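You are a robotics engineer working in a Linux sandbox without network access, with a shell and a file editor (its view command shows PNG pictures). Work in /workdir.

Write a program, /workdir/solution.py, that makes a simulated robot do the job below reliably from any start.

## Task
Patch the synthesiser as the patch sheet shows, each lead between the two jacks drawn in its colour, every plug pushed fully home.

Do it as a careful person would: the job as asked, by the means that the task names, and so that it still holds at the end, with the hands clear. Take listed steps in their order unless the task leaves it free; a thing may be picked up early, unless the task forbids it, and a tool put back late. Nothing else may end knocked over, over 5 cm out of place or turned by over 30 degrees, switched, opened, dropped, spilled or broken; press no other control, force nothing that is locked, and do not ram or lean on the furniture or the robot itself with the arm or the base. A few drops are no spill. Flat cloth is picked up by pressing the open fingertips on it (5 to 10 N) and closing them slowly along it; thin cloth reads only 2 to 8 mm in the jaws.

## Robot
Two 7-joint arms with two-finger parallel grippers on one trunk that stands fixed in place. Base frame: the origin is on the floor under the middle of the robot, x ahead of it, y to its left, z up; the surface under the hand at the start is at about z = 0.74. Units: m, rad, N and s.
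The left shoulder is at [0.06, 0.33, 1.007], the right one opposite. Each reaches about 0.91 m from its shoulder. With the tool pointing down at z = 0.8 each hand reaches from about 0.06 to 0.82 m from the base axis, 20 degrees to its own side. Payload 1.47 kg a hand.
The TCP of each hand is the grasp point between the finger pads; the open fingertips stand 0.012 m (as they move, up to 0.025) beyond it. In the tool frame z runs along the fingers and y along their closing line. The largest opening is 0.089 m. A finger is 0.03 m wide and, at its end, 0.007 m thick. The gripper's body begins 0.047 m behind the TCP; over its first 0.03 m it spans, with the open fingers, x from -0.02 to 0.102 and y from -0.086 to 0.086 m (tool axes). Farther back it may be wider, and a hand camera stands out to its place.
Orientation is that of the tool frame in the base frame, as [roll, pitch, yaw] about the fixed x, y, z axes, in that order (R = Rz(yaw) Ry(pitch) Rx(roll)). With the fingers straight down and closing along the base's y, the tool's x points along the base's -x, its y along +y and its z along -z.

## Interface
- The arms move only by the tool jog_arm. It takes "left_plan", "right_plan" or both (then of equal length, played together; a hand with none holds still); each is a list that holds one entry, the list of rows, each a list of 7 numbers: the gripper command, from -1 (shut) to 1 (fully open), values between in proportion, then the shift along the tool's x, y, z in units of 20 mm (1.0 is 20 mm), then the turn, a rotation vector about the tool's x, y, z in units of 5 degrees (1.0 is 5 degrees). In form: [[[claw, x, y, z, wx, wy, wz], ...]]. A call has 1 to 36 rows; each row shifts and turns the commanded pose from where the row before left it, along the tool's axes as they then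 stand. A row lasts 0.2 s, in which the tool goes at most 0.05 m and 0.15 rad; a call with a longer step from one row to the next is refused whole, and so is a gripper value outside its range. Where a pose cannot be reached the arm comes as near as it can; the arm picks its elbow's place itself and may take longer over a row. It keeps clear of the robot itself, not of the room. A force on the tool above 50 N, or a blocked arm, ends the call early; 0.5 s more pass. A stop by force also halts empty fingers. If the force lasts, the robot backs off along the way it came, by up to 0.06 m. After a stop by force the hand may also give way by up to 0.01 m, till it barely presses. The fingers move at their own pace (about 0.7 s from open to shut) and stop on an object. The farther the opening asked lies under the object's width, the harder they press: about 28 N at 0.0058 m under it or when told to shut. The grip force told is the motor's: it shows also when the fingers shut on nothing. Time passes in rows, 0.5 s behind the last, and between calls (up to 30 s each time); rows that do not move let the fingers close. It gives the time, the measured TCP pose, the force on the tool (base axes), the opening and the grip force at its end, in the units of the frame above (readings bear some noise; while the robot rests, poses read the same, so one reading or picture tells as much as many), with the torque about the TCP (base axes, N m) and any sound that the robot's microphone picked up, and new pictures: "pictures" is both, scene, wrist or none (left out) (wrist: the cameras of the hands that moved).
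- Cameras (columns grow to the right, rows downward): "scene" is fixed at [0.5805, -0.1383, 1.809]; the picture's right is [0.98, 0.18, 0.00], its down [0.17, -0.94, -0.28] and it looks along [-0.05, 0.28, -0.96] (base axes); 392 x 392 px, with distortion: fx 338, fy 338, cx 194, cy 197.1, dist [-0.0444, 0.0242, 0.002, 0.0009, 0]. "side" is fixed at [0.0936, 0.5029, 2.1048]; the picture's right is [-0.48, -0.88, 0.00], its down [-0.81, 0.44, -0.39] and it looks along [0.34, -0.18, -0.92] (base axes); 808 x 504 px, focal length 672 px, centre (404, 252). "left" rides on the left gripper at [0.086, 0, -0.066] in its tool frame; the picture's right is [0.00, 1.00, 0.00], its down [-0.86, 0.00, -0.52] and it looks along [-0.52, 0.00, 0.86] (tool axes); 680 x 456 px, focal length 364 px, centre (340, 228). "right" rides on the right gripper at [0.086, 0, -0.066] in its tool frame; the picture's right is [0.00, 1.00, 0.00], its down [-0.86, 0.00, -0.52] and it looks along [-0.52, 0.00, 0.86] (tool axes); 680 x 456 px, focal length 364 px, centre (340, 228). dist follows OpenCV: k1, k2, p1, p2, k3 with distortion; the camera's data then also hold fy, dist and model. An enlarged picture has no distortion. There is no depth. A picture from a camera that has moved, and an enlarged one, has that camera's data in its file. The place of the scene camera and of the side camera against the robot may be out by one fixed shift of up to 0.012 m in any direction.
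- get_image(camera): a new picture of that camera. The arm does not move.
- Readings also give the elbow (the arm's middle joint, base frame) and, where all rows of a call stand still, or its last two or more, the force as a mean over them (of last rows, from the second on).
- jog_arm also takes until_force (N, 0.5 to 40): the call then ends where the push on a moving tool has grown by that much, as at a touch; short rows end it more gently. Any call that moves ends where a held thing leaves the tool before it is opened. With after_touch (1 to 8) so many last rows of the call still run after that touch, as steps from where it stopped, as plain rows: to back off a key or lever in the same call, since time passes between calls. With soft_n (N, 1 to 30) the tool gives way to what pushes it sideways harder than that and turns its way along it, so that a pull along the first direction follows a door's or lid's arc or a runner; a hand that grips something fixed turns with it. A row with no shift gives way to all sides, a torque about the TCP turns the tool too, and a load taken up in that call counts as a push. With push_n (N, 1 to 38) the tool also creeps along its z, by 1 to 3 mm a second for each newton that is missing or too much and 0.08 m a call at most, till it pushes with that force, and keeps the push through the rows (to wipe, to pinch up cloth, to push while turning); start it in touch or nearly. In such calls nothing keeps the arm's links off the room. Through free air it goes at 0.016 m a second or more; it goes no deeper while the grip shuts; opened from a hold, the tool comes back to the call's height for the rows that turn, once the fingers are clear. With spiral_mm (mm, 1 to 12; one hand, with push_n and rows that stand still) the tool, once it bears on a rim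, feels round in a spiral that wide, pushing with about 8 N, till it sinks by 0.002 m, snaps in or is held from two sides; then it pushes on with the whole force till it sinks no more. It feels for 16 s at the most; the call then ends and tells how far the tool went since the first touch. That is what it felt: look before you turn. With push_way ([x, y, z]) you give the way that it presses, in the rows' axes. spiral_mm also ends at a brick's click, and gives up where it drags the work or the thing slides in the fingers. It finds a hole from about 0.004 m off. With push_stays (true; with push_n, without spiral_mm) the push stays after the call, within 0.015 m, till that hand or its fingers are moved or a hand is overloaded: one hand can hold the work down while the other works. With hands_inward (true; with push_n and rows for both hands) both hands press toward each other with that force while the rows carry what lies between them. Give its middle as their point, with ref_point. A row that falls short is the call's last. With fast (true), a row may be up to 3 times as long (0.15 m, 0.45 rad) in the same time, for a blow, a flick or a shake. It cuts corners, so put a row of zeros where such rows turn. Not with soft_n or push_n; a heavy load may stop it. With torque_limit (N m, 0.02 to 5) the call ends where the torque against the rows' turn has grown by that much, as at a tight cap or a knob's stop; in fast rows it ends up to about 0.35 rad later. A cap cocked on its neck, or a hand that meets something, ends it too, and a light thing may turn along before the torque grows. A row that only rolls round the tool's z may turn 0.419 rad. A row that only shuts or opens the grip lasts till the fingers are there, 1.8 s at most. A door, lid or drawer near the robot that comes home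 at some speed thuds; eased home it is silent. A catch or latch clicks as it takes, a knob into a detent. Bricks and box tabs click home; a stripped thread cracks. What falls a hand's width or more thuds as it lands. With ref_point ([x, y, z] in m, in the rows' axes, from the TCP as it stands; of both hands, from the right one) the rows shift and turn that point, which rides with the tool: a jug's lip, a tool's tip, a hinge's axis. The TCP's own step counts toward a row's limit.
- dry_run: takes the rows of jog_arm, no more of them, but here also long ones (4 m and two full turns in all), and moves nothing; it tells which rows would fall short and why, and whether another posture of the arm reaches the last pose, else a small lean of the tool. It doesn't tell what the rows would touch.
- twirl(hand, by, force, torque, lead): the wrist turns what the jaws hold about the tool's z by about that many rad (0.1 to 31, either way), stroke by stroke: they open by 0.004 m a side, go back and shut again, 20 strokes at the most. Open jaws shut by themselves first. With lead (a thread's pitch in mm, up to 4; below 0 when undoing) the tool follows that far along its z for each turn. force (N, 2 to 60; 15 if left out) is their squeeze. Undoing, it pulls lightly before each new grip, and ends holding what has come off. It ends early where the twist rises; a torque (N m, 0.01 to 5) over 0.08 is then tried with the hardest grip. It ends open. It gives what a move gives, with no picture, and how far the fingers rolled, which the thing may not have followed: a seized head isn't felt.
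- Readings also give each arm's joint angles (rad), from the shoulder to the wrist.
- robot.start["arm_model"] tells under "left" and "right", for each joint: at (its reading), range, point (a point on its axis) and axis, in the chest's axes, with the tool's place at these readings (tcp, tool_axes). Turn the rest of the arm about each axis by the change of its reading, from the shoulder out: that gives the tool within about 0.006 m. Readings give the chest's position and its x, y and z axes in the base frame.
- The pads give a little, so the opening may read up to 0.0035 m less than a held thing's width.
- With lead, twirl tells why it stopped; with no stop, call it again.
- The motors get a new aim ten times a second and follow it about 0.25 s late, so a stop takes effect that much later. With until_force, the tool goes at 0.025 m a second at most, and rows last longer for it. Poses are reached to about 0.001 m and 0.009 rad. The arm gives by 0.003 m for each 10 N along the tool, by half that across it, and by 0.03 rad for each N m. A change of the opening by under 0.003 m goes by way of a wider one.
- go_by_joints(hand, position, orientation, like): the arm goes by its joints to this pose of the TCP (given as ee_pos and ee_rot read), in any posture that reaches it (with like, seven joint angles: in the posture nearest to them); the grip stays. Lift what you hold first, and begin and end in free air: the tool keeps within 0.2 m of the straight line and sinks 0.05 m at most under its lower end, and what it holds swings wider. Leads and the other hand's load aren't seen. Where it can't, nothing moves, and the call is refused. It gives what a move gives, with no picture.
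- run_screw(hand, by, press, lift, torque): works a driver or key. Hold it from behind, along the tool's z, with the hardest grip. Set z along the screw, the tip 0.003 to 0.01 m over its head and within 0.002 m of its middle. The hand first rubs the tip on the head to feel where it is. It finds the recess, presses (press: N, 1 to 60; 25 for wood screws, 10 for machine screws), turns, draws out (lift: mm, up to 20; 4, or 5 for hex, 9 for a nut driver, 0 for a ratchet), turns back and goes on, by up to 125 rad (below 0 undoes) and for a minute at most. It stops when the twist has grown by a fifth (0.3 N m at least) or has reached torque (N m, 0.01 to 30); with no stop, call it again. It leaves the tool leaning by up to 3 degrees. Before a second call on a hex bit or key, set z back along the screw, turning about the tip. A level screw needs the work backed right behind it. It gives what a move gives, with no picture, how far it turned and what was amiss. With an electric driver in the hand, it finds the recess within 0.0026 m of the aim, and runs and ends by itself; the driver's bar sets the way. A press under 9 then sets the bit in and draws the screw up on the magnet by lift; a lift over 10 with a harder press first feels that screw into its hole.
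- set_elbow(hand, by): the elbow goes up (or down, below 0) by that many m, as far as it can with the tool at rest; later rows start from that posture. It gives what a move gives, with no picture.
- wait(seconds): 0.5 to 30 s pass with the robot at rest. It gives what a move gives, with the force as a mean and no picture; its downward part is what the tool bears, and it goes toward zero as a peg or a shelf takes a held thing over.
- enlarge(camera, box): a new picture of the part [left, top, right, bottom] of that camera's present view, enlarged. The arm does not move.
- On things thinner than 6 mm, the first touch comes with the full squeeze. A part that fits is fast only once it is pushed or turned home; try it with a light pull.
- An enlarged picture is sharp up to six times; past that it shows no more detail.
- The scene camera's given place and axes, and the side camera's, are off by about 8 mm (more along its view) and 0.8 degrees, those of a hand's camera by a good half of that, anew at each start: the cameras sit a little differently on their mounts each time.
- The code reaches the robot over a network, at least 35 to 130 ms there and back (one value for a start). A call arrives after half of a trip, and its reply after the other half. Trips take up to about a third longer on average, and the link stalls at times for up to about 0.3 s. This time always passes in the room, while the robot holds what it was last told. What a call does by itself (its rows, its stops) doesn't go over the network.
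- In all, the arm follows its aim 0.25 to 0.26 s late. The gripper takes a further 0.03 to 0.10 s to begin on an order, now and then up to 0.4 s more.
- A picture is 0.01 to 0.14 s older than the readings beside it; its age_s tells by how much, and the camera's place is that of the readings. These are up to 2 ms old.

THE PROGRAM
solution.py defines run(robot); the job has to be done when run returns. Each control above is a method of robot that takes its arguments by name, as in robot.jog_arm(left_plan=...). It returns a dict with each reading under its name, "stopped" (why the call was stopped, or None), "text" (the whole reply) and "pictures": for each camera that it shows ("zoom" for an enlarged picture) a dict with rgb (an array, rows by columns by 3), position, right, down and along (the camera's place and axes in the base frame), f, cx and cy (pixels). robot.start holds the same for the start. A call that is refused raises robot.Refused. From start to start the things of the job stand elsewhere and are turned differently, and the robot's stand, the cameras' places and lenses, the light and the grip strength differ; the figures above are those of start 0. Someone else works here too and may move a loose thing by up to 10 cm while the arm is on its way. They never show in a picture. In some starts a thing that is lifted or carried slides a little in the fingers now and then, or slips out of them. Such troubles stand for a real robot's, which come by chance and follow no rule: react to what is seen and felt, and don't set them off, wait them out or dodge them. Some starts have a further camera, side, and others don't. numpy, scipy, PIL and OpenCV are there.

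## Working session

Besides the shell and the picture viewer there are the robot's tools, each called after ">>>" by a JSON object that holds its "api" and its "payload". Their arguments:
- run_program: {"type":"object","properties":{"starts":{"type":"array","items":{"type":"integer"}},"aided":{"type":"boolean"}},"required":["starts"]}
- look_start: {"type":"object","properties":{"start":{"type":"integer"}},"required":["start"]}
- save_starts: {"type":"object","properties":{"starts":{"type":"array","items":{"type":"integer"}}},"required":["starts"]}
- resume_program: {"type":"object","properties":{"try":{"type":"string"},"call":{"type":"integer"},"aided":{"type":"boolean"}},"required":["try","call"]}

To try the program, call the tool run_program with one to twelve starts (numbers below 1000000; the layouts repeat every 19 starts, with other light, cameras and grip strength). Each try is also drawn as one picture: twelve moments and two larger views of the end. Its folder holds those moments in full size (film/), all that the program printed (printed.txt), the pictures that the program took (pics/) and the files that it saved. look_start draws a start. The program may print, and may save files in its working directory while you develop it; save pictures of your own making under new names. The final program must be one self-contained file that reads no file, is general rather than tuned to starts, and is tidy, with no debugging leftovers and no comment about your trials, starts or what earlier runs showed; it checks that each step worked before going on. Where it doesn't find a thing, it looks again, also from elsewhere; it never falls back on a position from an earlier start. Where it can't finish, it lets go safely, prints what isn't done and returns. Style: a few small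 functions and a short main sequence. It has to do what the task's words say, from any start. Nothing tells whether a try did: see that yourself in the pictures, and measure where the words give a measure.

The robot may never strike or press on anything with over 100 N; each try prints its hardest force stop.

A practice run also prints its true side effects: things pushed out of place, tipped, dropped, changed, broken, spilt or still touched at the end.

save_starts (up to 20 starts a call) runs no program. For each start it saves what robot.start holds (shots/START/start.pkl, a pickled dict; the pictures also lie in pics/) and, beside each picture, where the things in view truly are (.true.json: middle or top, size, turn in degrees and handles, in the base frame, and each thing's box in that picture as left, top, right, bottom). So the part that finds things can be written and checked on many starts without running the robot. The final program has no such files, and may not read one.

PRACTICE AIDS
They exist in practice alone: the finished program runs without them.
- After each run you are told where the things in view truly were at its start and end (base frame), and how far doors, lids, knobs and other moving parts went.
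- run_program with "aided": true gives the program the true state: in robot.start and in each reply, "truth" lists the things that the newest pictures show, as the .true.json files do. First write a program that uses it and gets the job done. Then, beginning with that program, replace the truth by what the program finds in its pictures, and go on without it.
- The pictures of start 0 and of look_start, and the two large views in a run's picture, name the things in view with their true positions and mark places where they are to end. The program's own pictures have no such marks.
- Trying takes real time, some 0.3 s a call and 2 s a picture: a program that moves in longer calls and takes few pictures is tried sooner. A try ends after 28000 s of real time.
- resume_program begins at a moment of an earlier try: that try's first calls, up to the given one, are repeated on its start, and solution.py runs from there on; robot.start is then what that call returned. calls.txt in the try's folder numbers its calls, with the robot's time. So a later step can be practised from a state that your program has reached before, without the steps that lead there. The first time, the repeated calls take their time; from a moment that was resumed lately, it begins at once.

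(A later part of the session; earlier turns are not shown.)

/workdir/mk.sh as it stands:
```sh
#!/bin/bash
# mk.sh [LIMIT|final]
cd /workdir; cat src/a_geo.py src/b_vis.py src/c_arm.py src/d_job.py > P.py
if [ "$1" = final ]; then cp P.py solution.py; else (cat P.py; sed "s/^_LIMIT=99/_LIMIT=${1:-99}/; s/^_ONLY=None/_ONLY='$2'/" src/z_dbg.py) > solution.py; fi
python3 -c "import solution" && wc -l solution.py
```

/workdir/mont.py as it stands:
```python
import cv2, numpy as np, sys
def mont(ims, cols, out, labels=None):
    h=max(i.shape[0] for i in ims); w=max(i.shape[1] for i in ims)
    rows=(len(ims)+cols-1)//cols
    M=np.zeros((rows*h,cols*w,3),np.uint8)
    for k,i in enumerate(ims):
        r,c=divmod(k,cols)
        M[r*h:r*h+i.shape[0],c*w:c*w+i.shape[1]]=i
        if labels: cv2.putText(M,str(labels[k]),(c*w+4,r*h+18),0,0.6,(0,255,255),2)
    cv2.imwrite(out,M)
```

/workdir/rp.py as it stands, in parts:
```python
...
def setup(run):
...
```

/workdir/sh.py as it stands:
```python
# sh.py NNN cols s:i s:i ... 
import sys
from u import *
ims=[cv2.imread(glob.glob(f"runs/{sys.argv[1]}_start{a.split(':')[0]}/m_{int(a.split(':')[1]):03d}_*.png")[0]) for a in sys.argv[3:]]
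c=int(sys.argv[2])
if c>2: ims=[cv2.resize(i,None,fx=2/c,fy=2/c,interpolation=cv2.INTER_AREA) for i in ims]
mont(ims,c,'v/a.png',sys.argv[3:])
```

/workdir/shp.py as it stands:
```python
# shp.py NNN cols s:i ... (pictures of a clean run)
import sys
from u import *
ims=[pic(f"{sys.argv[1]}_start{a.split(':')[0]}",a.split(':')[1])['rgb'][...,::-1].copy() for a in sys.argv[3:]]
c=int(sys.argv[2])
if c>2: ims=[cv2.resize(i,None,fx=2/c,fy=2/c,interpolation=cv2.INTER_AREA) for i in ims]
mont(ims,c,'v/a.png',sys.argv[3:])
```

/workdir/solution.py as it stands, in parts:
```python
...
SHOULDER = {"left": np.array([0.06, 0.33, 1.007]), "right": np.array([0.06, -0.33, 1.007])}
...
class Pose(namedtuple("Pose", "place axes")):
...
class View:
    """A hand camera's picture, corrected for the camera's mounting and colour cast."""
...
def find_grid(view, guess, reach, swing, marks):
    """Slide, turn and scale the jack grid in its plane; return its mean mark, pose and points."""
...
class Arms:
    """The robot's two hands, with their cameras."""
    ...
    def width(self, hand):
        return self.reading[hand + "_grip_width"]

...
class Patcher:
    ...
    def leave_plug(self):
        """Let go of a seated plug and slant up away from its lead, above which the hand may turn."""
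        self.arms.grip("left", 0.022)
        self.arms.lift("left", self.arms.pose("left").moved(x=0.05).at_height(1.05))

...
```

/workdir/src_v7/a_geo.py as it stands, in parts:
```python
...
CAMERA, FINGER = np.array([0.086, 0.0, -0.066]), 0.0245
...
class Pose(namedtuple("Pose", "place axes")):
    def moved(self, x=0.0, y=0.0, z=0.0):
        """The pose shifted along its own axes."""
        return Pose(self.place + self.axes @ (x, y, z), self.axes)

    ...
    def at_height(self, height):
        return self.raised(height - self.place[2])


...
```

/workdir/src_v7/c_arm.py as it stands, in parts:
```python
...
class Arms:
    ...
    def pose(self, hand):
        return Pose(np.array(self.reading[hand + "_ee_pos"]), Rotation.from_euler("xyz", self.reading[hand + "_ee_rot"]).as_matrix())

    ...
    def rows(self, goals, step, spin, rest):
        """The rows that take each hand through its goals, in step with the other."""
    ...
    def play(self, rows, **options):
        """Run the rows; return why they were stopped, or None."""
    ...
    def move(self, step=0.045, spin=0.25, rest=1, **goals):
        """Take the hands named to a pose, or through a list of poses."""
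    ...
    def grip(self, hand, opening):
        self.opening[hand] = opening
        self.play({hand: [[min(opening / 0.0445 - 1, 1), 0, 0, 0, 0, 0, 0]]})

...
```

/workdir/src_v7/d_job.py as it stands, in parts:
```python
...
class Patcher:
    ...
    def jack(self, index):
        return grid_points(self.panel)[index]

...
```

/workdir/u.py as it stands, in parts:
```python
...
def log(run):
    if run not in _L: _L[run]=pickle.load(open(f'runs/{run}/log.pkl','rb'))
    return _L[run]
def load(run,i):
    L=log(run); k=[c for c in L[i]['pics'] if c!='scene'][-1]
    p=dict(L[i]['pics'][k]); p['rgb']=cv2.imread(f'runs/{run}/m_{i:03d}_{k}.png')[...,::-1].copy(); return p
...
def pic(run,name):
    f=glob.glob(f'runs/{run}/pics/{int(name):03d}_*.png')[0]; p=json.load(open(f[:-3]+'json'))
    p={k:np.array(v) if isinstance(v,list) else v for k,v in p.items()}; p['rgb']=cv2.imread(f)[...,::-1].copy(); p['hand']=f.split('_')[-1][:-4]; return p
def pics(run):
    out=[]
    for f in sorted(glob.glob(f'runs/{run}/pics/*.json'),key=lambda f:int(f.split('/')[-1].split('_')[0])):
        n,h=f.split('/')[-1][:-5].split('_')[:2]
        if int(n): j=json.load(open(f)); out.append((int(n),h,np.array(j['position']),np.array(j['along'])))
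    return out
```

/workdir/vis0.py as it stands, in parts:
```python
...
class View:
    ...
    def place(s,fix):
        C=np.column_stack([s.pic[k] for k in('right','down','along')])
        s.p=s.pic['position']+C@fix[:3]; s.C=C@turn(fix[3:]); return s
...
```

View /workdir/v/a.png

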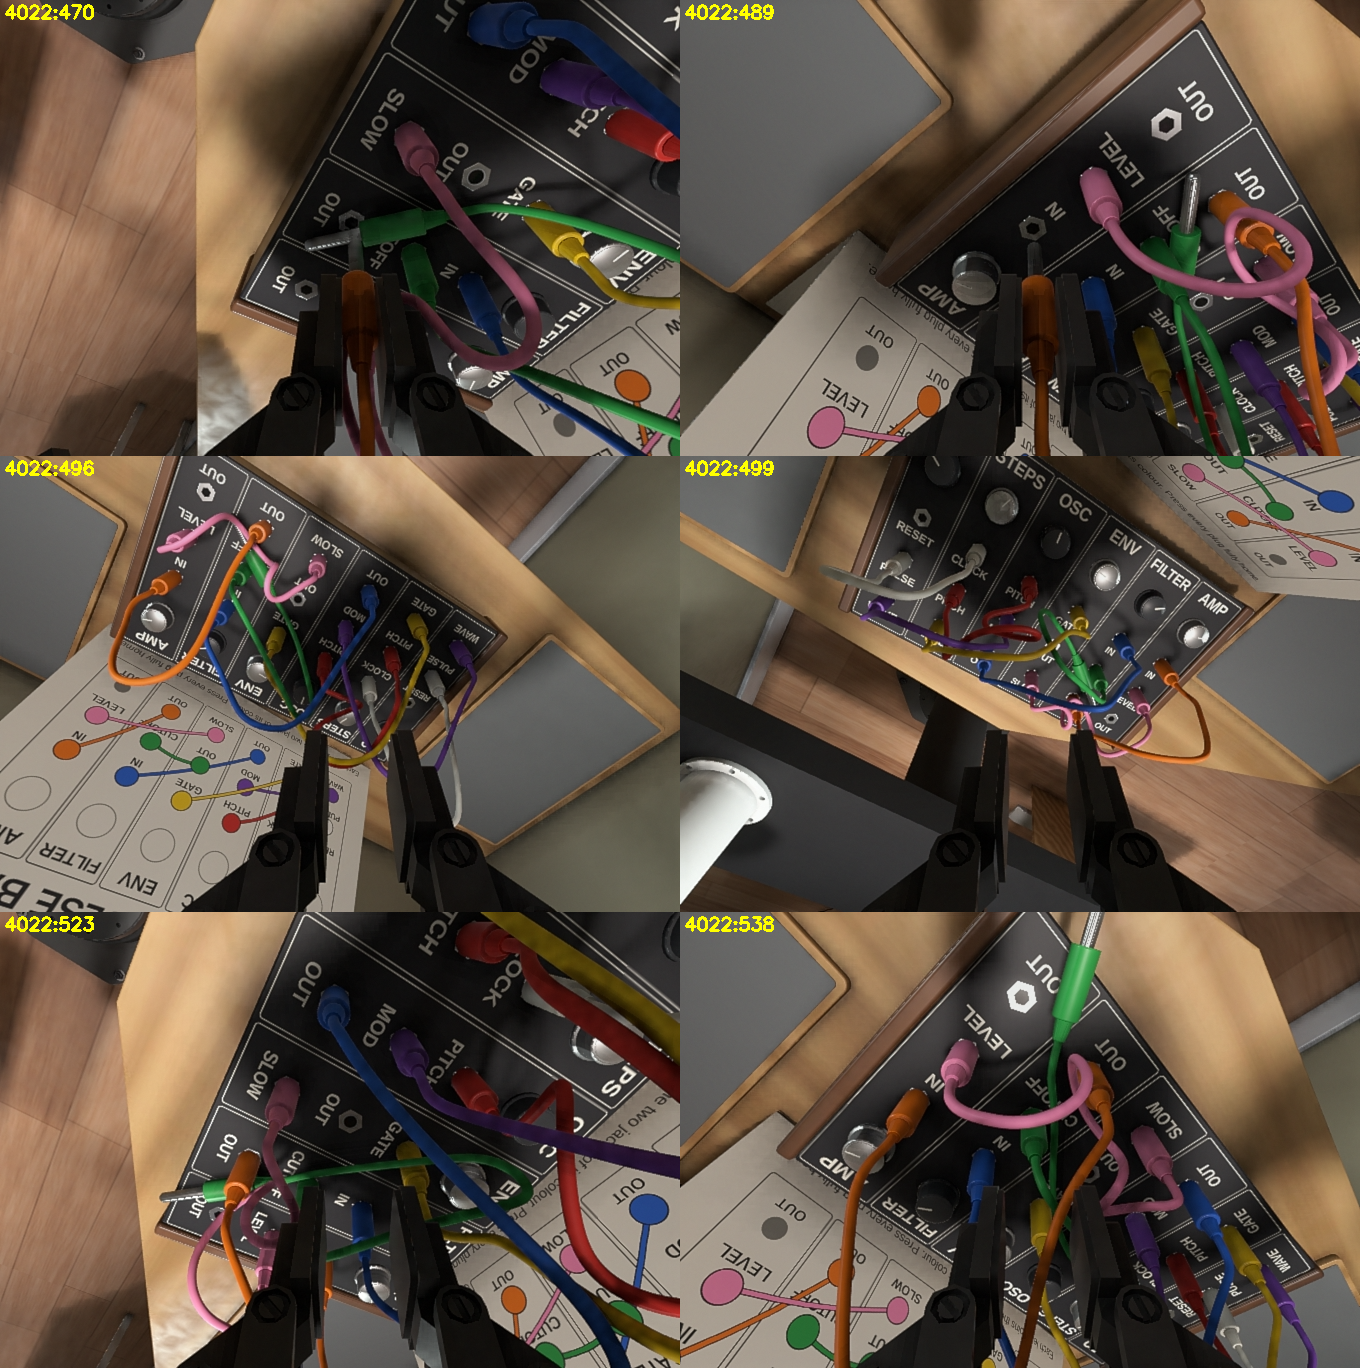

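```bash
cd /workdir && python3 - <<'EOF'
from u import *
P=pics('030_start4022'); print([(n,h[0],np.round(p,2).tolist()) for n,h,p,a in P[62:80]])
EOF
grep -n get_image runs/030_start4022/calls.txt | sed -n '68,78p' | tr '\n' ' '
```

```text
[(303, 'l', [0.43, 0.23, 0.93]), (311, 'l', [0.37, 0.0, 1.11]), (317, 'l', [0.51, 0.0, 1.03]), (319, 'l', [0.52, 0.0, 0.93]), (328, 'r', [0.5, -0.18, 1.0]), (330, 'r', [0.51, -0.23, 0.89]), (339, 'l', [0.53, -0.12, 1.34]), (346, 'r', [0.54, -0.28, 0.85]), (348, 'r', [0.55, -0.22, 0.86]), (352, 'l', [0.48, 0.19, 1.09]), (354, 'l', [0.48, 0.19, 0.93]), (370, 'l', [0.42, -0.04, 1.12]), (376, 'l', [0.48, -0.0, 1.03]), (378, 'l', [0.48, -0.0, 0.93]), (387, 'r', [0.5, -0.18, 1.0]), (389, 'r', [0.51, -0.09, 0.89]), (399, 'l', [0.53, -0.12, 1.34]), (405, 'r', [0.54, -0.28, 0.85])]
288:288 584.6 s get_image 297:297 601.7 s get_image 303:303 609.1 s get_image 305:305 610.6 s get_image 309:309 617.2 s get_image 311:311 619.9 s get_image 326:326 652.8 s get_image 332:332 662.3 s get_image 334:334 664.4 s get_image 342:342 690.9 s get_image 344:344 694.9 s get_image 
```

```bash
cd /workdir && python3 shp.py 030 2 4022:354 4022:370 4022:376 4022:378 4022:411 4022:413; sed -n '311,345p' runs/030_start4022/calls.txt | tr '\n' ';'
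```

```text
311 619.9 s get_image;312 621.1 s jog_arm;313 625.9 s jog_arm;314 626.9 s jog_arm;315 629.9 s jog_arm;316 631.6 s jog_arm;317 635.6 s jog_arm;318 637.2 s jog_arm;319 638.5 s jog_arm;320 639.7 s jog_arm;321 641.5 s jog_arm;322 644.6 s jog_arm;323 645.8 s jog_arm;324 651.6 s go_by_joints;325 652.7 s jog_arm;326 652.8 s get_image;327 655.2 s jog_arm;328 656.3 s jog_arm;329 657.3 s jog_arm;330 658.2 s jog_arm;331 662.2 s jog_arm;332 662.3 s get_image;333 664.3 s jog_arm;334 664.4 s get_image;335 665.7 s jog_arm;336 672.4 s jog_arm;337 673.3 s jog_arm;338 683.2 s jog_arm;339 688.0 s go_by_joints;340 689.5 s go_by_joints;341 690.8 s jog_arm;342 690.9 s get_image;343 694.8 s jog_arm;344 694.9 s get_image;345 697.8 s jog_arm;
```

View /workdir/v/a.png

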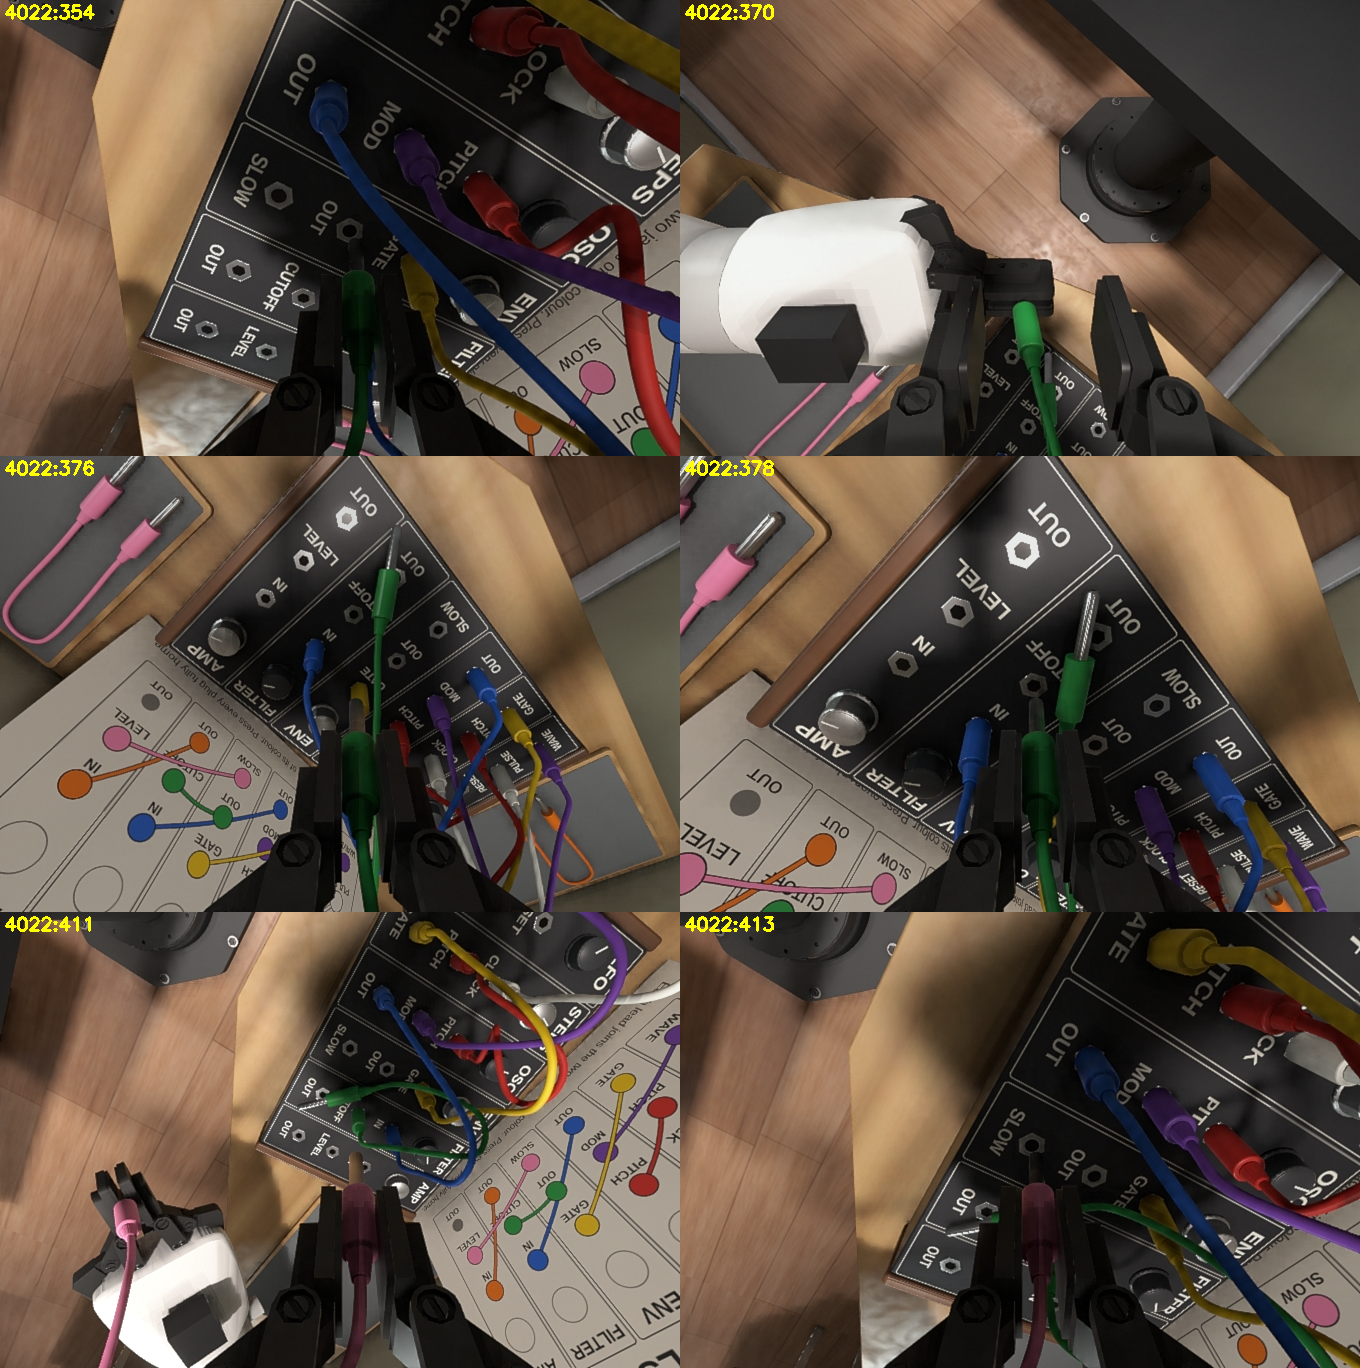

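```bash
cd /workdir && python3 sm.py 025 | grep -v "^==" | grep SNAG | awk '{print $2}' | sort | uniq -c; python3 sm.py 025 | grep "==\|SNAG" | cut -c1-100; python3 sm.py 024 | grep "==\|SNAG" | cut -c1-100; cat mkres.py
```

```text
      5 green
== 025_start3002 S=(0.52,0.21) n=615 t=1090 real=36min elbow 0.170@336 All leads are patched. / lead
   444 green SNAG l z0.870 F[-1.6, -1.2, -3.0] M[-0.04, 0.08, 0.05]
== 025_start3003 S=(0.52,0.15) n=609 t=1117 real=34min elbow 0.211@185 All leads are patched. / lead
== 025_start3004 S=(0.57,0.16) n=614 t=1050 real=32min elbow 0.207@335 All leads are patched. / lead
   442 green SNAG l z0.871 F[-2.0, -0.9, -4.1] M[-0.05, 0.05, 0.02]
== 025_start3005 S=(0.62,0.14) n=611 t=1024 real=32min elbow 0.276@2 All leads are patched. / leads 
== 025_start3008 S=(0.53,0.17) n=614 t=1090 real=34min elbow 0.189@225 All leads are patched. / lead
   443 green SNAG l z0.871 F[-2.1, -0.8, -2.7] M[-0.04, 0.1, 0.0]
== 025_start3009 S=(0.53,0.19) n=620 t=1027 real=30min elbow 0.247@2 
   459 green SNAG l z0.870 F[-0.7, -1.5, -1.8] M[-0.02, 0.05, -0.05]
== 025_start3010 S=(0.52,0.21) n=618 t=1096 real=35min elbow 0.171@186 All leads are patched. / lead
   447 green SNAG l z0.870 F[-1.9, -0.9, -2.7] M[-0.03, 0.06, 0.0]
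== 025_start3012 S=(0.58,0.15) n=610 t=1044 real=33min elbow 0.221@335 All leads are patched. / lead
== 025_start3013 S=(0.61,0.14) n=612 t=1099 real=34min elbow 0.258@2 All leads are patched. / leads 
== 025_start3014 S=(0.56,0.09) n=626 t=1067 real=33min elbow 0.270@2 All leads are patched. / leads 
== 025_start3016 S=(0.53,0.16) n=610 t=1049 real=32min elbow 0.259@2 All leads are patched. / leads 
== 025_start3017 S=(0.52,0.09) n=610 t=1071 real=33min elbow 0.259@225 All leads are patched. / lead
== 024_start4 S=(0.53,0.13) n=581 t=1006 real=32min elbow 0.229@318 All leads are patched. / leads 8
== 024_start5 S=(0.53,0.15) n=586 t=990 real=32min elbow 0.264@2 All leads are patched. / leads 8.0 
   487 pink SNAG l z0.909 F[1.1, -3.1, -2.4] M[-0.01, -0.02, -0.01]
== 024_start9 S=(0.58,0.14) n=597 t=1058 real=34min elbow 0.262@1 All leads are patched. / leads 8.0
== 024_start13 S=(0.52,0.14) n=601 t=1051 real=32min elbow 0.224@314 All leads are patched. / leads 
   502 pink SNAG l z0.928 F[0.8, -0.4, -1.2] M[-0.06, -0.08, 0.01]
== 024_start16 S=(0.62,0.10) n=582 t=997 real=32min elbow 0.261@1 All leads are patched. / leads 8.0
== 024_start18 S=(0.51,0.15) n=580 t=1041 real=33min elbow 0.221@211 All leads are patched. / leads 
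   417 green SNAG l z0.872 F[-0.7, -1.5, -3.4] M[-0.02, 0.07, 0.0]
# mkres.py RUN IDX codefile : solution.py that resumes before log entry IDX with the Patcher's state restored; code defines test(p, arms, robot)
import sys,base64,pickle,subprocess,zlib
from u import *
subprocess.run(['./mk.sh','9'],stdout=subprocess.DEVNULL)
import P
run,idx=sys.argv[1],int(sys.argv[2]); L=log(run)
calls=sum('opts' in r for r in L[:idx])
import re
pre=open(f'runs/{run}/calls.txt').read().splitlines()
base=int(pre[0].split()[0])-1
def state(L,idx,run):
    if L and L[0]['name']=='STATE': st=dict(L[0]['out'])
    else:
        c=[r for r in L if r['name']=='calibrate'][-1]; (pl,ax),mount=c['out']; panel=P.Pose(np.array(pl),np.array(ax))
        views=[]
        for h,(_,i) in c['args'][0]:
            pic=dict(L[i]['pics'][h]); pic['rgb']=cv2.imread(f'runs/{run}/m_{i:03d}_{h}.png')[...,::-1]; views.append((h,P.View(pic,mount[h])))
        st=dict(origin=np.array(c['args'][1][0]),panel=tuple(panel),mount=mount,pattern=np.mean([P.print_marks(v,panel) for _,v in views],axis=0),
          cast={h:P.colour_cast(v,panel) for h,v in views},sheet=[r for r in L if r['name']=='read_sheet'][-1]['out'],seated={},grasp=None)
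        i0=max(i for i,r in enumerate(L) if r['name']=='read_sheet'); st['tray']={}
        for i in range(i0,i0+8):
            for h,pic in L[i]['pics'].items():
                if h in st['tray']: continue
                pic=dict(pic); pic['jpg']=cv2.imencode('.jpg',cv2.imread(f'runs/{run}/m_{i:03d}_{h}.png'))[1].tobytes(); st['tray'][h]=pic
    st['seated']=dict(st['seated']); last=None
    for r in L[:idx]:
        if r['name']=='match_panel': st['panel']=tuple(np.array(a) for a in r['args'][1])
        if r['name']=='note' and r['who']=='insert':
            jack,g,a=r['out']; st['grasp']=tuple(g); k=int(np.linalg.norm(P.grid_points(P.Pose(*st['panel']))-jack,axis=1).argmin()); last=(k,a[0])
        if 'opts' in r and 'snap' in str(r.get('heard')) and last: st['seated'][last[0]]=last[1]
    return st
st=state(L,idx,run)
src=open('solution.py').read()
src+=f'''
import base64 as _b,zlib as _z
_ST=_pk.loads(_z.decompress(_b.b64decode({base64.b64encode(zlib.compress(pickle.dumps(st)))!r})))
def _main(robot):
    _LOG.append(dict(name='STATE',who='',out=_ST,pics={{}}))
    p=Patcher(robot); a=p.arms
    p.origin,p.panel,p.pattern,p.sheet,p.seated=_ST['origin'],Pose(*_ST['panel']),_ST['pattern'],{c:_ST['sheet'][c] for c in lead_order(_ST['sheet'])},set(_ST['seated'])
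    p.grasp=_ST['grasp'] and Plug(*_ST['grasp']); a.mounting,a.cast=_ST['mount'],_ST['cast']
    p.tray_views={{h:View(dict(c,rgb=cv2.imdecode(np.frombuffer(c['jpg'],np.uint8),1)[...,::-1]),a.mounting[h],a.cast[h]) for h,c in _ST['tray'].items()}}
    for h in SHOULDER: a.opening[h]=0 if a.reading[h+'_finger_force']>8 else a.width(h)
    test(p,a,robot)
def shot(robot,*cams):
    for c in cams:
        if c=='scene': robot.enlarge(camera='scene',box=[130,100,260,230])
        else: robot.get_image(camera=c)
'''+open(sys.argv[3]).read()
open('solution.py','w').write(src); import solution
print('resume',run,'call',base+calls,'seated',st['seated'])
```

```bash
cd /workdir && python3 lg.py 025_start3004 432 452; python3 lg.py 025_start3010 444 456; python3 sh.py 025 2 3002:445 3004:443 3008:444 3009:460 3010:448 3004:437
```

```text
432 plug_first.move t=734 r8 L(0.567,0.136,1.028) w12.6 R(0.479,-0.019,0.904) w5.7
433 insert note [([0.5663,0.138,0.7914]),[([0.0003,-0.,0.036]),([-0.0022,0.,1.]),1.0],[np.float64(118.56876719442813)]]
435 plug_first.insert.relocate PANEL (-0.0,0.9,0.0) 0.65
436 plug_first.insert.move t=737 r9 L(0.566,0.140,0.872) w12.6
438 plug_first.insert.relocate PANEL (-0.0,0.1,0.0) 0.63
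439 plug_first.insert.move t=739 r7 L(0.568,0.138,0.860) w12.6
440 plug_first.insert.push t=743 r23 L(0.567,0.138,0.826) w12.6 the left tool went since the first touch: [-0.0011, 0.0007, -0.0285] | heard: snap | stopped in row 3 (left hand): it sank and bears again, or is held from two sides; the commanded pose is now the mea
441 insert.leave_plug.grip t=744 r5 L(0.567,0.138,0.826) w21.6
442 leave_plug.lift.feel t=747 r14 L(0.561,0.145,0.871) w21.4 F(-2,-1,-4) TOUCH
444 lift.give_way.feel t=749 r10 L(0.541,0.135,0.888) w21.8
445 leave_plug.lift.feel t=756 r24 L(0.541,0.134,1.049) w21.6
446 leave_plug.lift.move t=758 r3 L(0.543,0.183,1.051) w21.6
447 take.swing t=763 r12 L(0.479,-0.001,1.080) w21.6
448 take.move t=764 r3 L(0.478,-0.002,1.011) w39.5
450 take PLUG green fit 0.81 (0.482,-0.003,0.922) way (-0.36,-0.45,-0.82)
451 take.move t=768 r7 L(0.494,0.014,0.951) w39.5
444 plug_first.insert.move t=786 r12 L(0.516,0.181,0.857) w12.8
445 plug_first.insert.push t=790 r27 L(0.516,0.180,0.821) w12.8 the left tool went since the first touch: [-0.0011, 0.0005, -0.0324] | heard: snap | stopped in row 3 (left hand): it sank and bears again, or is held from two sides; the commanded pose is now the mea
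446 insert.leave_plug.grip t=791 r5 L(0.516,0.180,0.821) w22.1
447 leave_plug.lift.feel t=794 r16 L(0.510,0.190,0.870) w21.1 F(-2,-1,-3) TOUCH
449 lift.give_way.feel t=796 r12 L(0.490,0.181,0.883) w22.0
450 leave_plug.lift.feel t=804 r23 L(0.490,0.181,1.050) w22.0
451 leave_plug.lift.move t=805 r3 L(0.492,0.224,1.051) w22.0
452 take.swing t=810 r8 L(0.431,0.045,1.079) w22.0
453 take.move t=812 r3 L(0.436,0.044,1.011) w39.9
455 take PLUG green fit 0.80 (0.437,0.041,0.922) way (-0.36,-0.45,-0.82)
```

View /workdir/v/a.png

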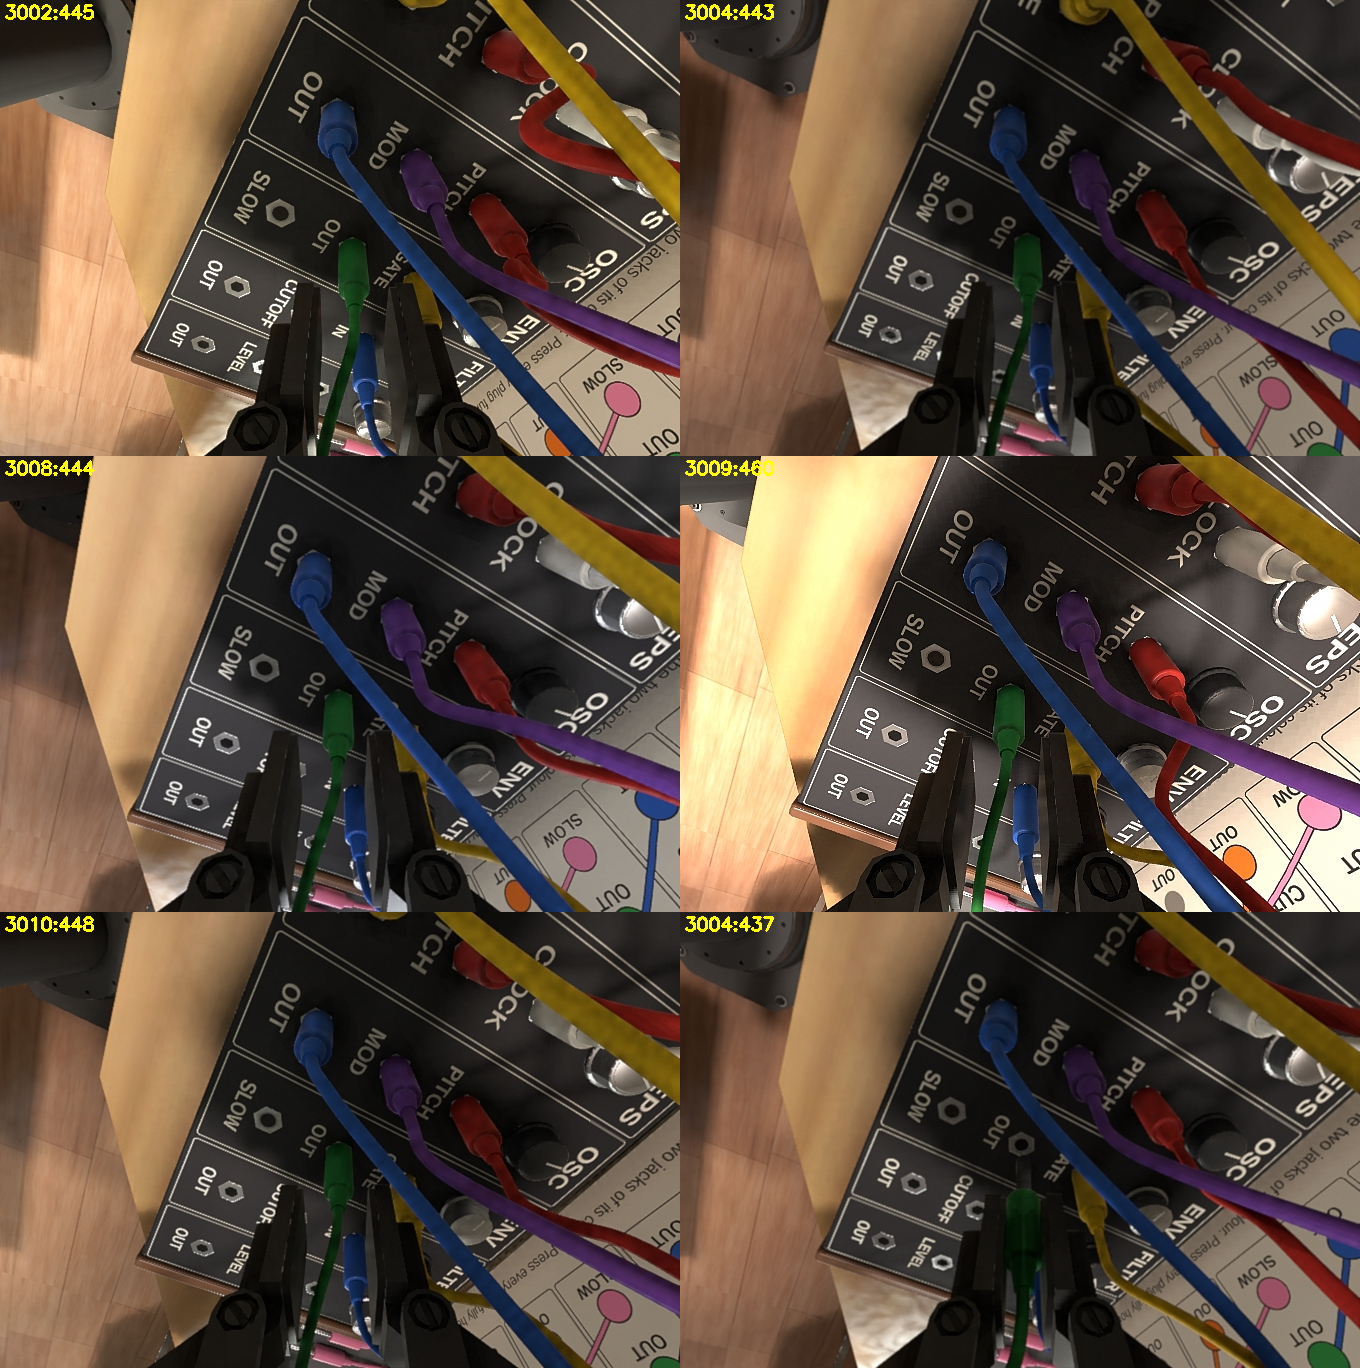

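```bash
cd /workdir && cat > mkres2.py <<'EOF'
# mkres2.py RUN seated(comma) codefile : resume a clean run; code defines test(p, arms, robot)
import sys,base64,pickle,subprocess,zlib
subprocess.run(['./mk.sh','9'],stdout=subprocess.DEVNULL)
from rp import *
run=sys.argv[1]; setup(run); panel,mount,pattern,cast=pickle.load(open(f'runs/{run}/cal.pkl','rb'))
L=pics(run); origin=P.find_grid(P.View(pic(run,L[0][0])),P.Pose(np.array([.57,.16,P.PANEL]),np.eye(3)),.14,20,P.nut_marks)[1].place
st=dict(origin=origin,panel=panel,mount=mount,pattern=pattern,cast=cast,seated=[int(x) for x in sys.argv[2].split(',') if x],tray={},
  sheet=dict(white=[1,5],red=[4,8],purple=[0,7],yellow=[3,11],blue=[6,14],green=[10,13],pink=[9,16],orange=[12,17]))
for n,h,_,_ in L[8:10]:
    p=pic(run,n); p['jpg']=cv2.imencode('.jpg',p.pop('rgb')[...,::-1])[1].tobytes(); st['tray'][h]=p
src=open('solution.py').read()+f'''
import base64 as _b,zlib as _z
_ST=_pk.loads(_z.decompress(_b.b64decode({base64.b64encode(zlib.compress(pickle.dumps(st)))!r})))
'''+'''
def _main(robot):
    p=Patcher(robot); a=p.arms
    p.origin,p.panel,p.pattern,p.sheet,p.seated=_ST['origin'],Pose(*_ST['panel']),_ST['pattern'],_ST['sheet'],set(_ST['seated'])
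    a.mounting,a.cast=_ST['mount'],_ST['cast']
    p.tray_views={h:View(dict(c,rgb=cv2.imdecode(np.frombuffer(c['jpg'],np.uint8),1)[...,::-1]),a.mounting[h],a.cast[h]) for h,c in _ST['tray'].items()}
    for h in SHOULDER: a.opening[h]=0 if a.reading[h+'_finger_force']>8 else a.width(h)
    test(p,a,robot)
'''+open(sys.argv[3]).read()
open('solution.py','w').write(src); import solution
EOF
cat > e5.py <<'EOF'
def test(p,a,robot):
    g=Arms.give_way
    def _g(s,h):
        robot.get_image(camera='right'); g(s,h); robot.get_image(camera='left')
    Arms.give_way=_g
    p.leave_plug()
EOF
python3 mkres2.py 030_start4022 1,5,4,8,0,7,3,11,6,14,10 e5.py; sed -n '303,316p' runs/030_start4022/calls.txt | tr '\n' ';'
```

```text
303 609.1 s get_image;304 610.5 s jog_arm;305 610.6 s get_image;306 612.0 s jog_arm;307 613.4 s jog_arm;308 617.1 s jog_arm;309 617.2 s get_image;310 619.8 s jog_arm;311 619.9 s get_image;312 621.1 s jog_arm;313 625.9 s jog_arm;314 626.9 s jog_arm;315 629.9 s jog_arm;316 631.6 s jog_arm;
```

>>> {"api": "resume_program", "payload": {"try": "030_start4022", "call": 313, "aided": true}}

```text
start 4022: the program ran to its end; ended at 642 s after 11 calls; force stops 0; side effects: patch green a is still touched; picture: runs/031_start4022/film.png
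truly, at the start (base frame, m): synthesiser cable middle [0.718, -0.15, 0.751]; synthesiser cable plug middle [0.617, -0.133, 0.754], turned -90.0 degrees; synthesiser cable plug middle [0.617, -0.167, 0.754], turned -90.0 degrees; synthesiser cable middle [0.581, 0.504, 0.751]; synthesiser cable plug middle [0.566, 0.403, 0.754], turned 1.0 degrees; synthesiser cable plug middle [0.6, 0.404, 0.754], turned 1.0 degrees; synthesiser cable middle [0.718, -0.288, 0.751]; synthesiser cable plug middle [0.617, -0.271, 0.754], turned -90.0 degrees; synthesiser cable plug middle [0.617, -0.305, 0.754], turned -90.0 degrees; synthesiser cable middle [0.443, 0.501, 0.751]; synthesiser cable plug middle [0.428, 0.401, 0.754], turned 1.0 degrees; synthesiser cable plug middle [0.462, 0.401, 0.754], turned 1.0 degrees; synthesiser cable middle [0.65, 0.505, 0.751]; synthesiser cable plug middle [0.635, 0.404, 0.754], turned 1.0 degrees; synthesiser cable plug middle [0.669, 0.405, 0.754], turned 1.0 degrees; synthesiser cable middle [0.718, -0.219, 0.751]
truly, at the end (base frame, m): synthesiser cable middle [0.537, 0.248, 0.894]; synthesiser cable plug middle [0.553, 0.219, 0.795], turned 44.0 degrees; synthesiser cable plug middle [0.51, 0.266, 0.795], turned 120.0 degrees; synthesiser cable middle [0.515, 0.218, 0.888]; synthesiser cable plug middle [0.473, 0.262, 0.795], turned -58.0 degrees; synthesiser cable plug middle [0.52, 0.166, 0.795], turned -118.0 degrees; synthesiser cable middle [0.536, 0.191, 0.884]; synthesiser cable plug middle [0.557, 0.17, 0.795], turned 36.0 degrees; synthesiser cable plug middle [0.515, 0.216, 0.795], turned 131.0 degrees; synthesiser cable middle [0.533, 0.176, 0.887]; synthesiser cable plug middle [0.477, 0.212, 0.795], turned -55.0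 degrees; synthesiser cable plug middle [0.562, 0.12, 0.795], turned -121.0 degrees; synthesiser cable middle [0.538, 0.125, 0.888]; synthesiser cable plug middle [0.482, 0.163, 0.795], turned -59.0 degrees; synthesiser cable plug middle [0.566, 0.07, 0.795], turned -120.0 degrees; synthesiser cable middle [0.498, 0.076, 0.933]
leads 5.5 mishaps 0
```

```bash
cd /workdir && python3 lg.py 031_start4022; python3 - <<'EOF'
from u import *
L=log('031_start4022')
for i,r in enumerate(L):
    if 'opts' in r: print(i,r['name'],list(r['pics']),r['left_force'],r['left_moment'],r['right_force'],r['left_ee_rot'])
EOF
```

```text
0 test.leave_plug.grip t=627 r3 L(0.525,0.114,0.823) w21.6
1 leave_plug.lift.feel t=630 r10 L(0.518,0.123,0.871) w21.3 F(-2,-1,-2) TOUCH
4 lift.give_way.feel t=632 r10 L(0.498,0.113,0.885) w21.6
6 leave_plug.lift.feel t=640 r20 L(0.498,0.111,1.051) w21.6
7 leave_plug.lift.move t=642 r2 L(0.497,0.155,1.049) w21.6
0 jog_arm [] [0.2, -1.5, 0.7] [0.0, -0.01, 0.0] [-0.2, 0.1, 1.0] [3.136, -0.007, 2.187]
1 jog_arm [] [-2.0, -1.4, -2.1] [0.02, 0.02, -0.06] [-0.4, 0.5, 0.2] [3.141, -0.011, 2.183]Traceback (most recent call last):
  File "<stdin>", line 4, in <module>
KeyError: 'left_force'
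```

```bash
cd /workdir && cat > e5.py <<'EOF'
def test(p,a,robot):
    n=[0]
    def _f(s,hand,goal,force,step):
        o=_feel(s,hand,goal,force,step)
        if o:
            n[0]+=1
            if n[0]>1: robot.get_image(camera='left'); robot.get_image(camera='right'); robot.enlarge(camera='side',box=[330,130,560,330])
        return o
    Arms.feel=_f
    p.leave_plug()
EOF
python3 mkres2.py 030_start4022 1,5,4,8,0,7,3,11,6,14,10 e5.py; python3 sh.py 031 2 4022:2 4022:3 4022:5 4022:8; ls runs/030_start4022/pics/000*png
```

```text
runs/030_start4022/pics/000_left.png
runs/030_start4022/pics/000_right.png
runs/030_start4022/pics/000_scene.png
runs/030_start4022/pics/000_side.png
```

View /workdir/v/a.png

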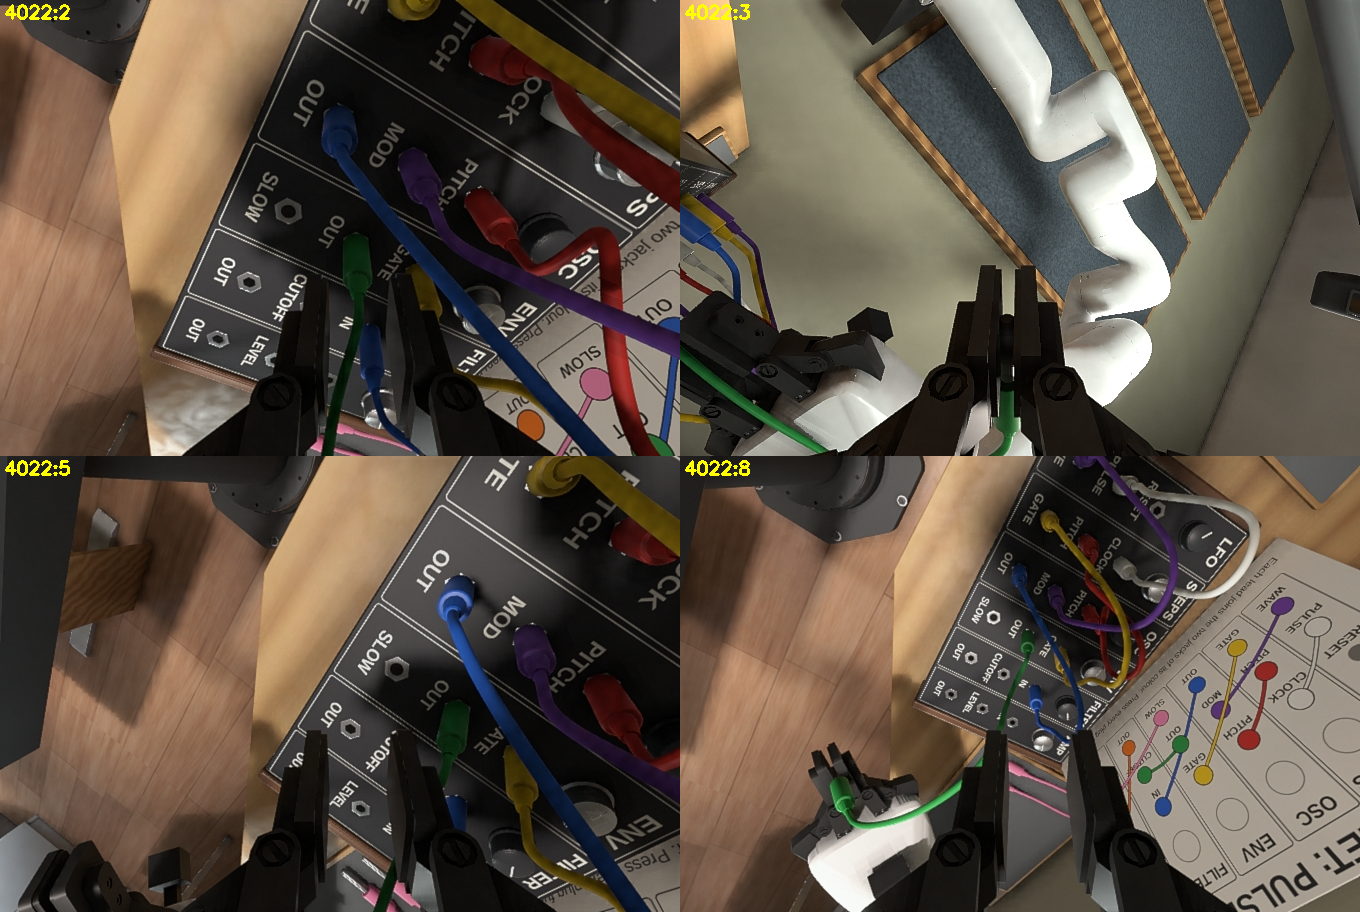

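>>> {"api": "resume_program", "payload": {"try": "030_start4022", "call": 313, "aided": true}}

```text
start 4022: the program ran to its end; ended at 640 s after 8 calls; force stops 0; side effects: patch green a is still touched; picture: runs/032_start4022/film.png
truly, at the start (base frame, m): synthesiser cable middle [0.718, -0.15, 0.751]; synthesiser cable plug middle [0.617, -0.133, 0.754], turned -90.0 degrees; synthesiser cable plug middle [0.617, -0.167, 0.754], turned -90.0 degrees; synthesiser cable middle [0.581, 0.504, 0.751]; synthesiser cable plug middle [0.566, 0.403, 0.754], turned 1.0 degrees; synthesiser cable plug middle [0.6, 0.404, 0.754], turned 1.0 degrees; synthesiser cable middle [0.718, -0.288, 0.751]; synthesiser cable plug middle [0.617, -0.271, 0.754], turned -90.0 degrees; synthesiser cable plug middle [0.617, -0.305, 0.754], turned -90.0 degrees; synthesiser cable middle [0.443, 0.501, 0.751]; synthesiser cable plug middle [0.428, 0.401, 0.754], turned 1.0 degrees; synthesiser cable plug middle [0.462, 0.401, 0.754], turned 1.0 degrees; synthesiser cable middle [0.65, 0.505, 0.751]; synthesiser cable plug middle [0.635, 0.404, 0.754], turned 1.0 degrees; synthesiser cable plug middle [0.669, 0.405, 0.754], turned 1.0 degrees; synthesiser cable middle [0.718, -0.219, 0.751]
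truly, at the end (base frame, m): synthesiser cable middle [0.537, 0.248, 0.894]; synthesiser cable plug middle [0.553, 0.219, 0.795], turned 44.0 degrees; synthesiser cable plug middle [0.51, 0.266, 0.795], turned 120.0 degrees; synthesiser cable middle [0.515, 0.218, 0.888]; synthesiser cable plug middle [0.473, 0.262, 0.795], turned -58.0 degrees; synthesiser cable plug middle [0.52, 0.166, 0.795], turned -118.0 degrees; synthesiser cable middle [0.536, 0.191, 0.884]; synthesiser cable plug middle [0.557, 0.17, 0.795], turned 36.0 degrees; synthesiser cable plug middle [0.515, 0.216, 0.795], turned 131.0 degrees; synthesiser cable middle [0.532, 0.176, 0.887]; synthesiser cable plug middle [0.477, 0.212, 0.795], turned -55.0 degrees; synthesiser cable plug middle [0.562, 0.12, 0.795], turned -121.0 degrees; synthesiser cable middle [0.538, 0.125, 0.888]; synthesiser cable plug middle [0.482, 0.163, 0.795], turned -59.0 degrees; synthesiser cable plug middle [0.566, 0.07, 0.795], turned -120.0 degrees; synthesiser cable middle [0.498, 0.076, 0.933]
leads 5.5 mishaps 0
```

```bash
cd /workdir && python3 lg.py 032_start4022; python3 - <<'EOF'
from u import *
L=log('032_start4022')
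for i,r in enumerate(L):
    if 'left_force' in r: print(i,r['name'],list(r['pics']),r['left_force'],r['left_moment'],r['right_force'],r['left_ee_rot'])
    else: print(i,list(r['pics']))
EOF
```

```text
0 test.leave_plug.grip t=627 r2 L(0.525,0.114,0.823) w21.6
1 leave_plug.lift.feel t=630 r8 L(0.519,0.123,0.869) w21.3 F(-2,-1,-2) TOUCH
2 lift.give_way.feel t=632 r5 L(0.498,0.111,0.885) w21.6
3 leave_plug.lift.feel t=639 r13 L(0.498,0.111,1.050) w21.6
4 leave_plug.lift.move t=640 r1 L(0.497,0.156,1.050) w21.6
0 jog_arm [] [0.2, -1.5, 0.7] [0.0, -0.01, 0.0] [-0.2, 0.1, 1.0] [3.136, -0.007, 2.185]
1 jog_arm [] [-1.7, -1.3, -1.7] [0.02, 0.01, -0.07] [-0.4, 0.4, 0.2] [3.141, -0.011, 2.183]
2 jog_arm [] [-0.1, -0.2, 1.0] [-0.01, 0.02, 0.01] [0.5, -0.2, -0.7] [-2.803, -0.04, 2.18]
3 jog_arm [] [0.3, -0.1, 0.4] [0.01, 0.02, 0.02] [0.3, 0.7, 0.4] [-2.803, -0.04, 2.182]
4 jog_arm [] [0.4, -1.0, -0.3] [0.01, 0.0, 0.05] [0.4, -0.9, 0.1] [-3.136, -0.007, 2.182]
5 ['left']
6 ['right']
7 ['zoom']
```

```bash
cd /workdir && cat > e5.py <<'EOF'
def test(p,a,robot):
    Arms.feel=_feel
    seat=a.pose('left'); a.grip('left',0.022); z=p.jack(10)[2]+FINGER
    for shift,dx in ((9,0),(0,0),(9,0),(0,0),(5,0),(13,0),(0,0),(9,0)):
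        path=[seat.at_height(z+0.028),seat.moved(y=-shift/1000,x=0.005).at_height(z+0.042),seat.moved(y=-shift/1000,x=0.014).at_height(z+0.08)]
        st=a.play(a.rows({'left':path},0.02,0.1,0),until_force=4)
        print(shift,bool(st),a.pose('left').place[2].round(3),a.reading['left_force'])
        a.move(left=[path[1],path[0],seat],step=0.01,rest=1)
EOF
python3 mkres2.py 030_start4022 1,5,4,8,0,7,3,11,6,14,10 e5.py
```

```text
(no output)
```

>>> {"api": "resume_program", "payload": {"try": "030_start4022", "call": 313, "aided": true}}

```text
start 4022: the program ran to its end; ended at 659 s after 17 calls; force stops 1, the hardest at 63 N; side effects: patch green b is still touched; patch green a is still touched; patch yellow is still touched; patch blue is still touched; patch green is still touched; picture: runs/033_start4022/film.png
truly, at the start (base frame, m): synthesiser cable middle [0.718, -0.15, 0.751]; synthesiser cable plug middle [0.617, -0.133, 0.754], turned -90.0 degrees; synthesiser cable plug middle [0.617, -0.167, 0.754], turned -90.0 degrees; synthesiser cable middle [0.581, 0.504, 0.751]; synthesiser cable plug middle [0.566, 0.403, 0.754], turned 1.0 degrees; synthesiser cable plug middle [0.6, 0.404, 0.754], turned 1.0 degrees; synthesiser cable middle [0.718, -0.288, 0.751]; synthesiser cable plug middle [0.617, -0.271, 0.754], turned -90.0 degrees; synthesiser cable plug middle [0.617, -0.305, 0.754], turned -90.0 degrees; synthesiser cable middle [0.443, 0.501, 0.751]; synthesiser cable plug middle [0.428, 0.401, 0.754], turned 1.0 degrees; synthesiser cable plug middle [0.462, 0.401, 0.754], turned 1.0 degrees; synthesiser cable middle [0.65, 0.505, 0.751]; synthesiser cable plug middle [0.635, 0.404, 0.754], turned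 1.0 degrees; synthesiser cable plug middle [0.669, 0.405, 0.754], turned 1.0 degrees; synthesiser cable middle [0.718, -0.219, 0.751]
truly, at the end (base frame, m): synthesiser cable middle [0.537, 0.248, 0.894]; synthesiser cable plug middle [0.553, 0.219, 0.795], turned 44.0 degrees; synthesiser cable plug middle [0.51, 0.266, 0.795], turned 120.0 degrees; synthesiser cable middle [0.518, 0.221, 0.887]; synthesiser cable plug middle [0.473, 0.262, 0.795], turned -58.0 degrees; synthesiser cable plug middle [0.52, 0.166, 0.795], turned -118.0 degrees; synthesiser cable middle [0.539, 0.193, 0.883]; synthesiser cable plug middle [0.557, 0.17, 0.795], turned 36.0 degrees; synthesiser cable plug middle [0.515, 0.216, 0.795], turned 131.0 degrees; synthesiser cable middle [0.537, 0.18, 0.884]; synthesiser cable plug middle [0.477, 0.213, 0.795], turned -55.0 degrees; synthesiser cable plug middle [0.562, 0.12, 0.795], turned -120.0 degrees; synthesiser cable middle [0.549, 0.134, 0.88]; synthesiser cable plug middle [0.482, 0.163, 0.795], turned -59.0 degrees; synthesiser cable plug middle [0.566, 0.07, 0.795], turned -119.0 degrees; synthesiser cable middle [0.514, 0.064, 0.927]
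9 True 0.877 [-1.5, -1.2, -1.9]
0 True 0.871 [-0.9, -0.7, -2.0]
9 True 0.877 [-1.0, -0.7, -3.2]
0 True 0.87 [-0.8, -1.8, -1.8]
5 True 0.874 [-0.7, -1.2, -1.8]
13 True 0.855 [-0.6, 1.2, 3.5]
ERR Mishap('a move was stopped')
leads 5.5 mishaps 1
```

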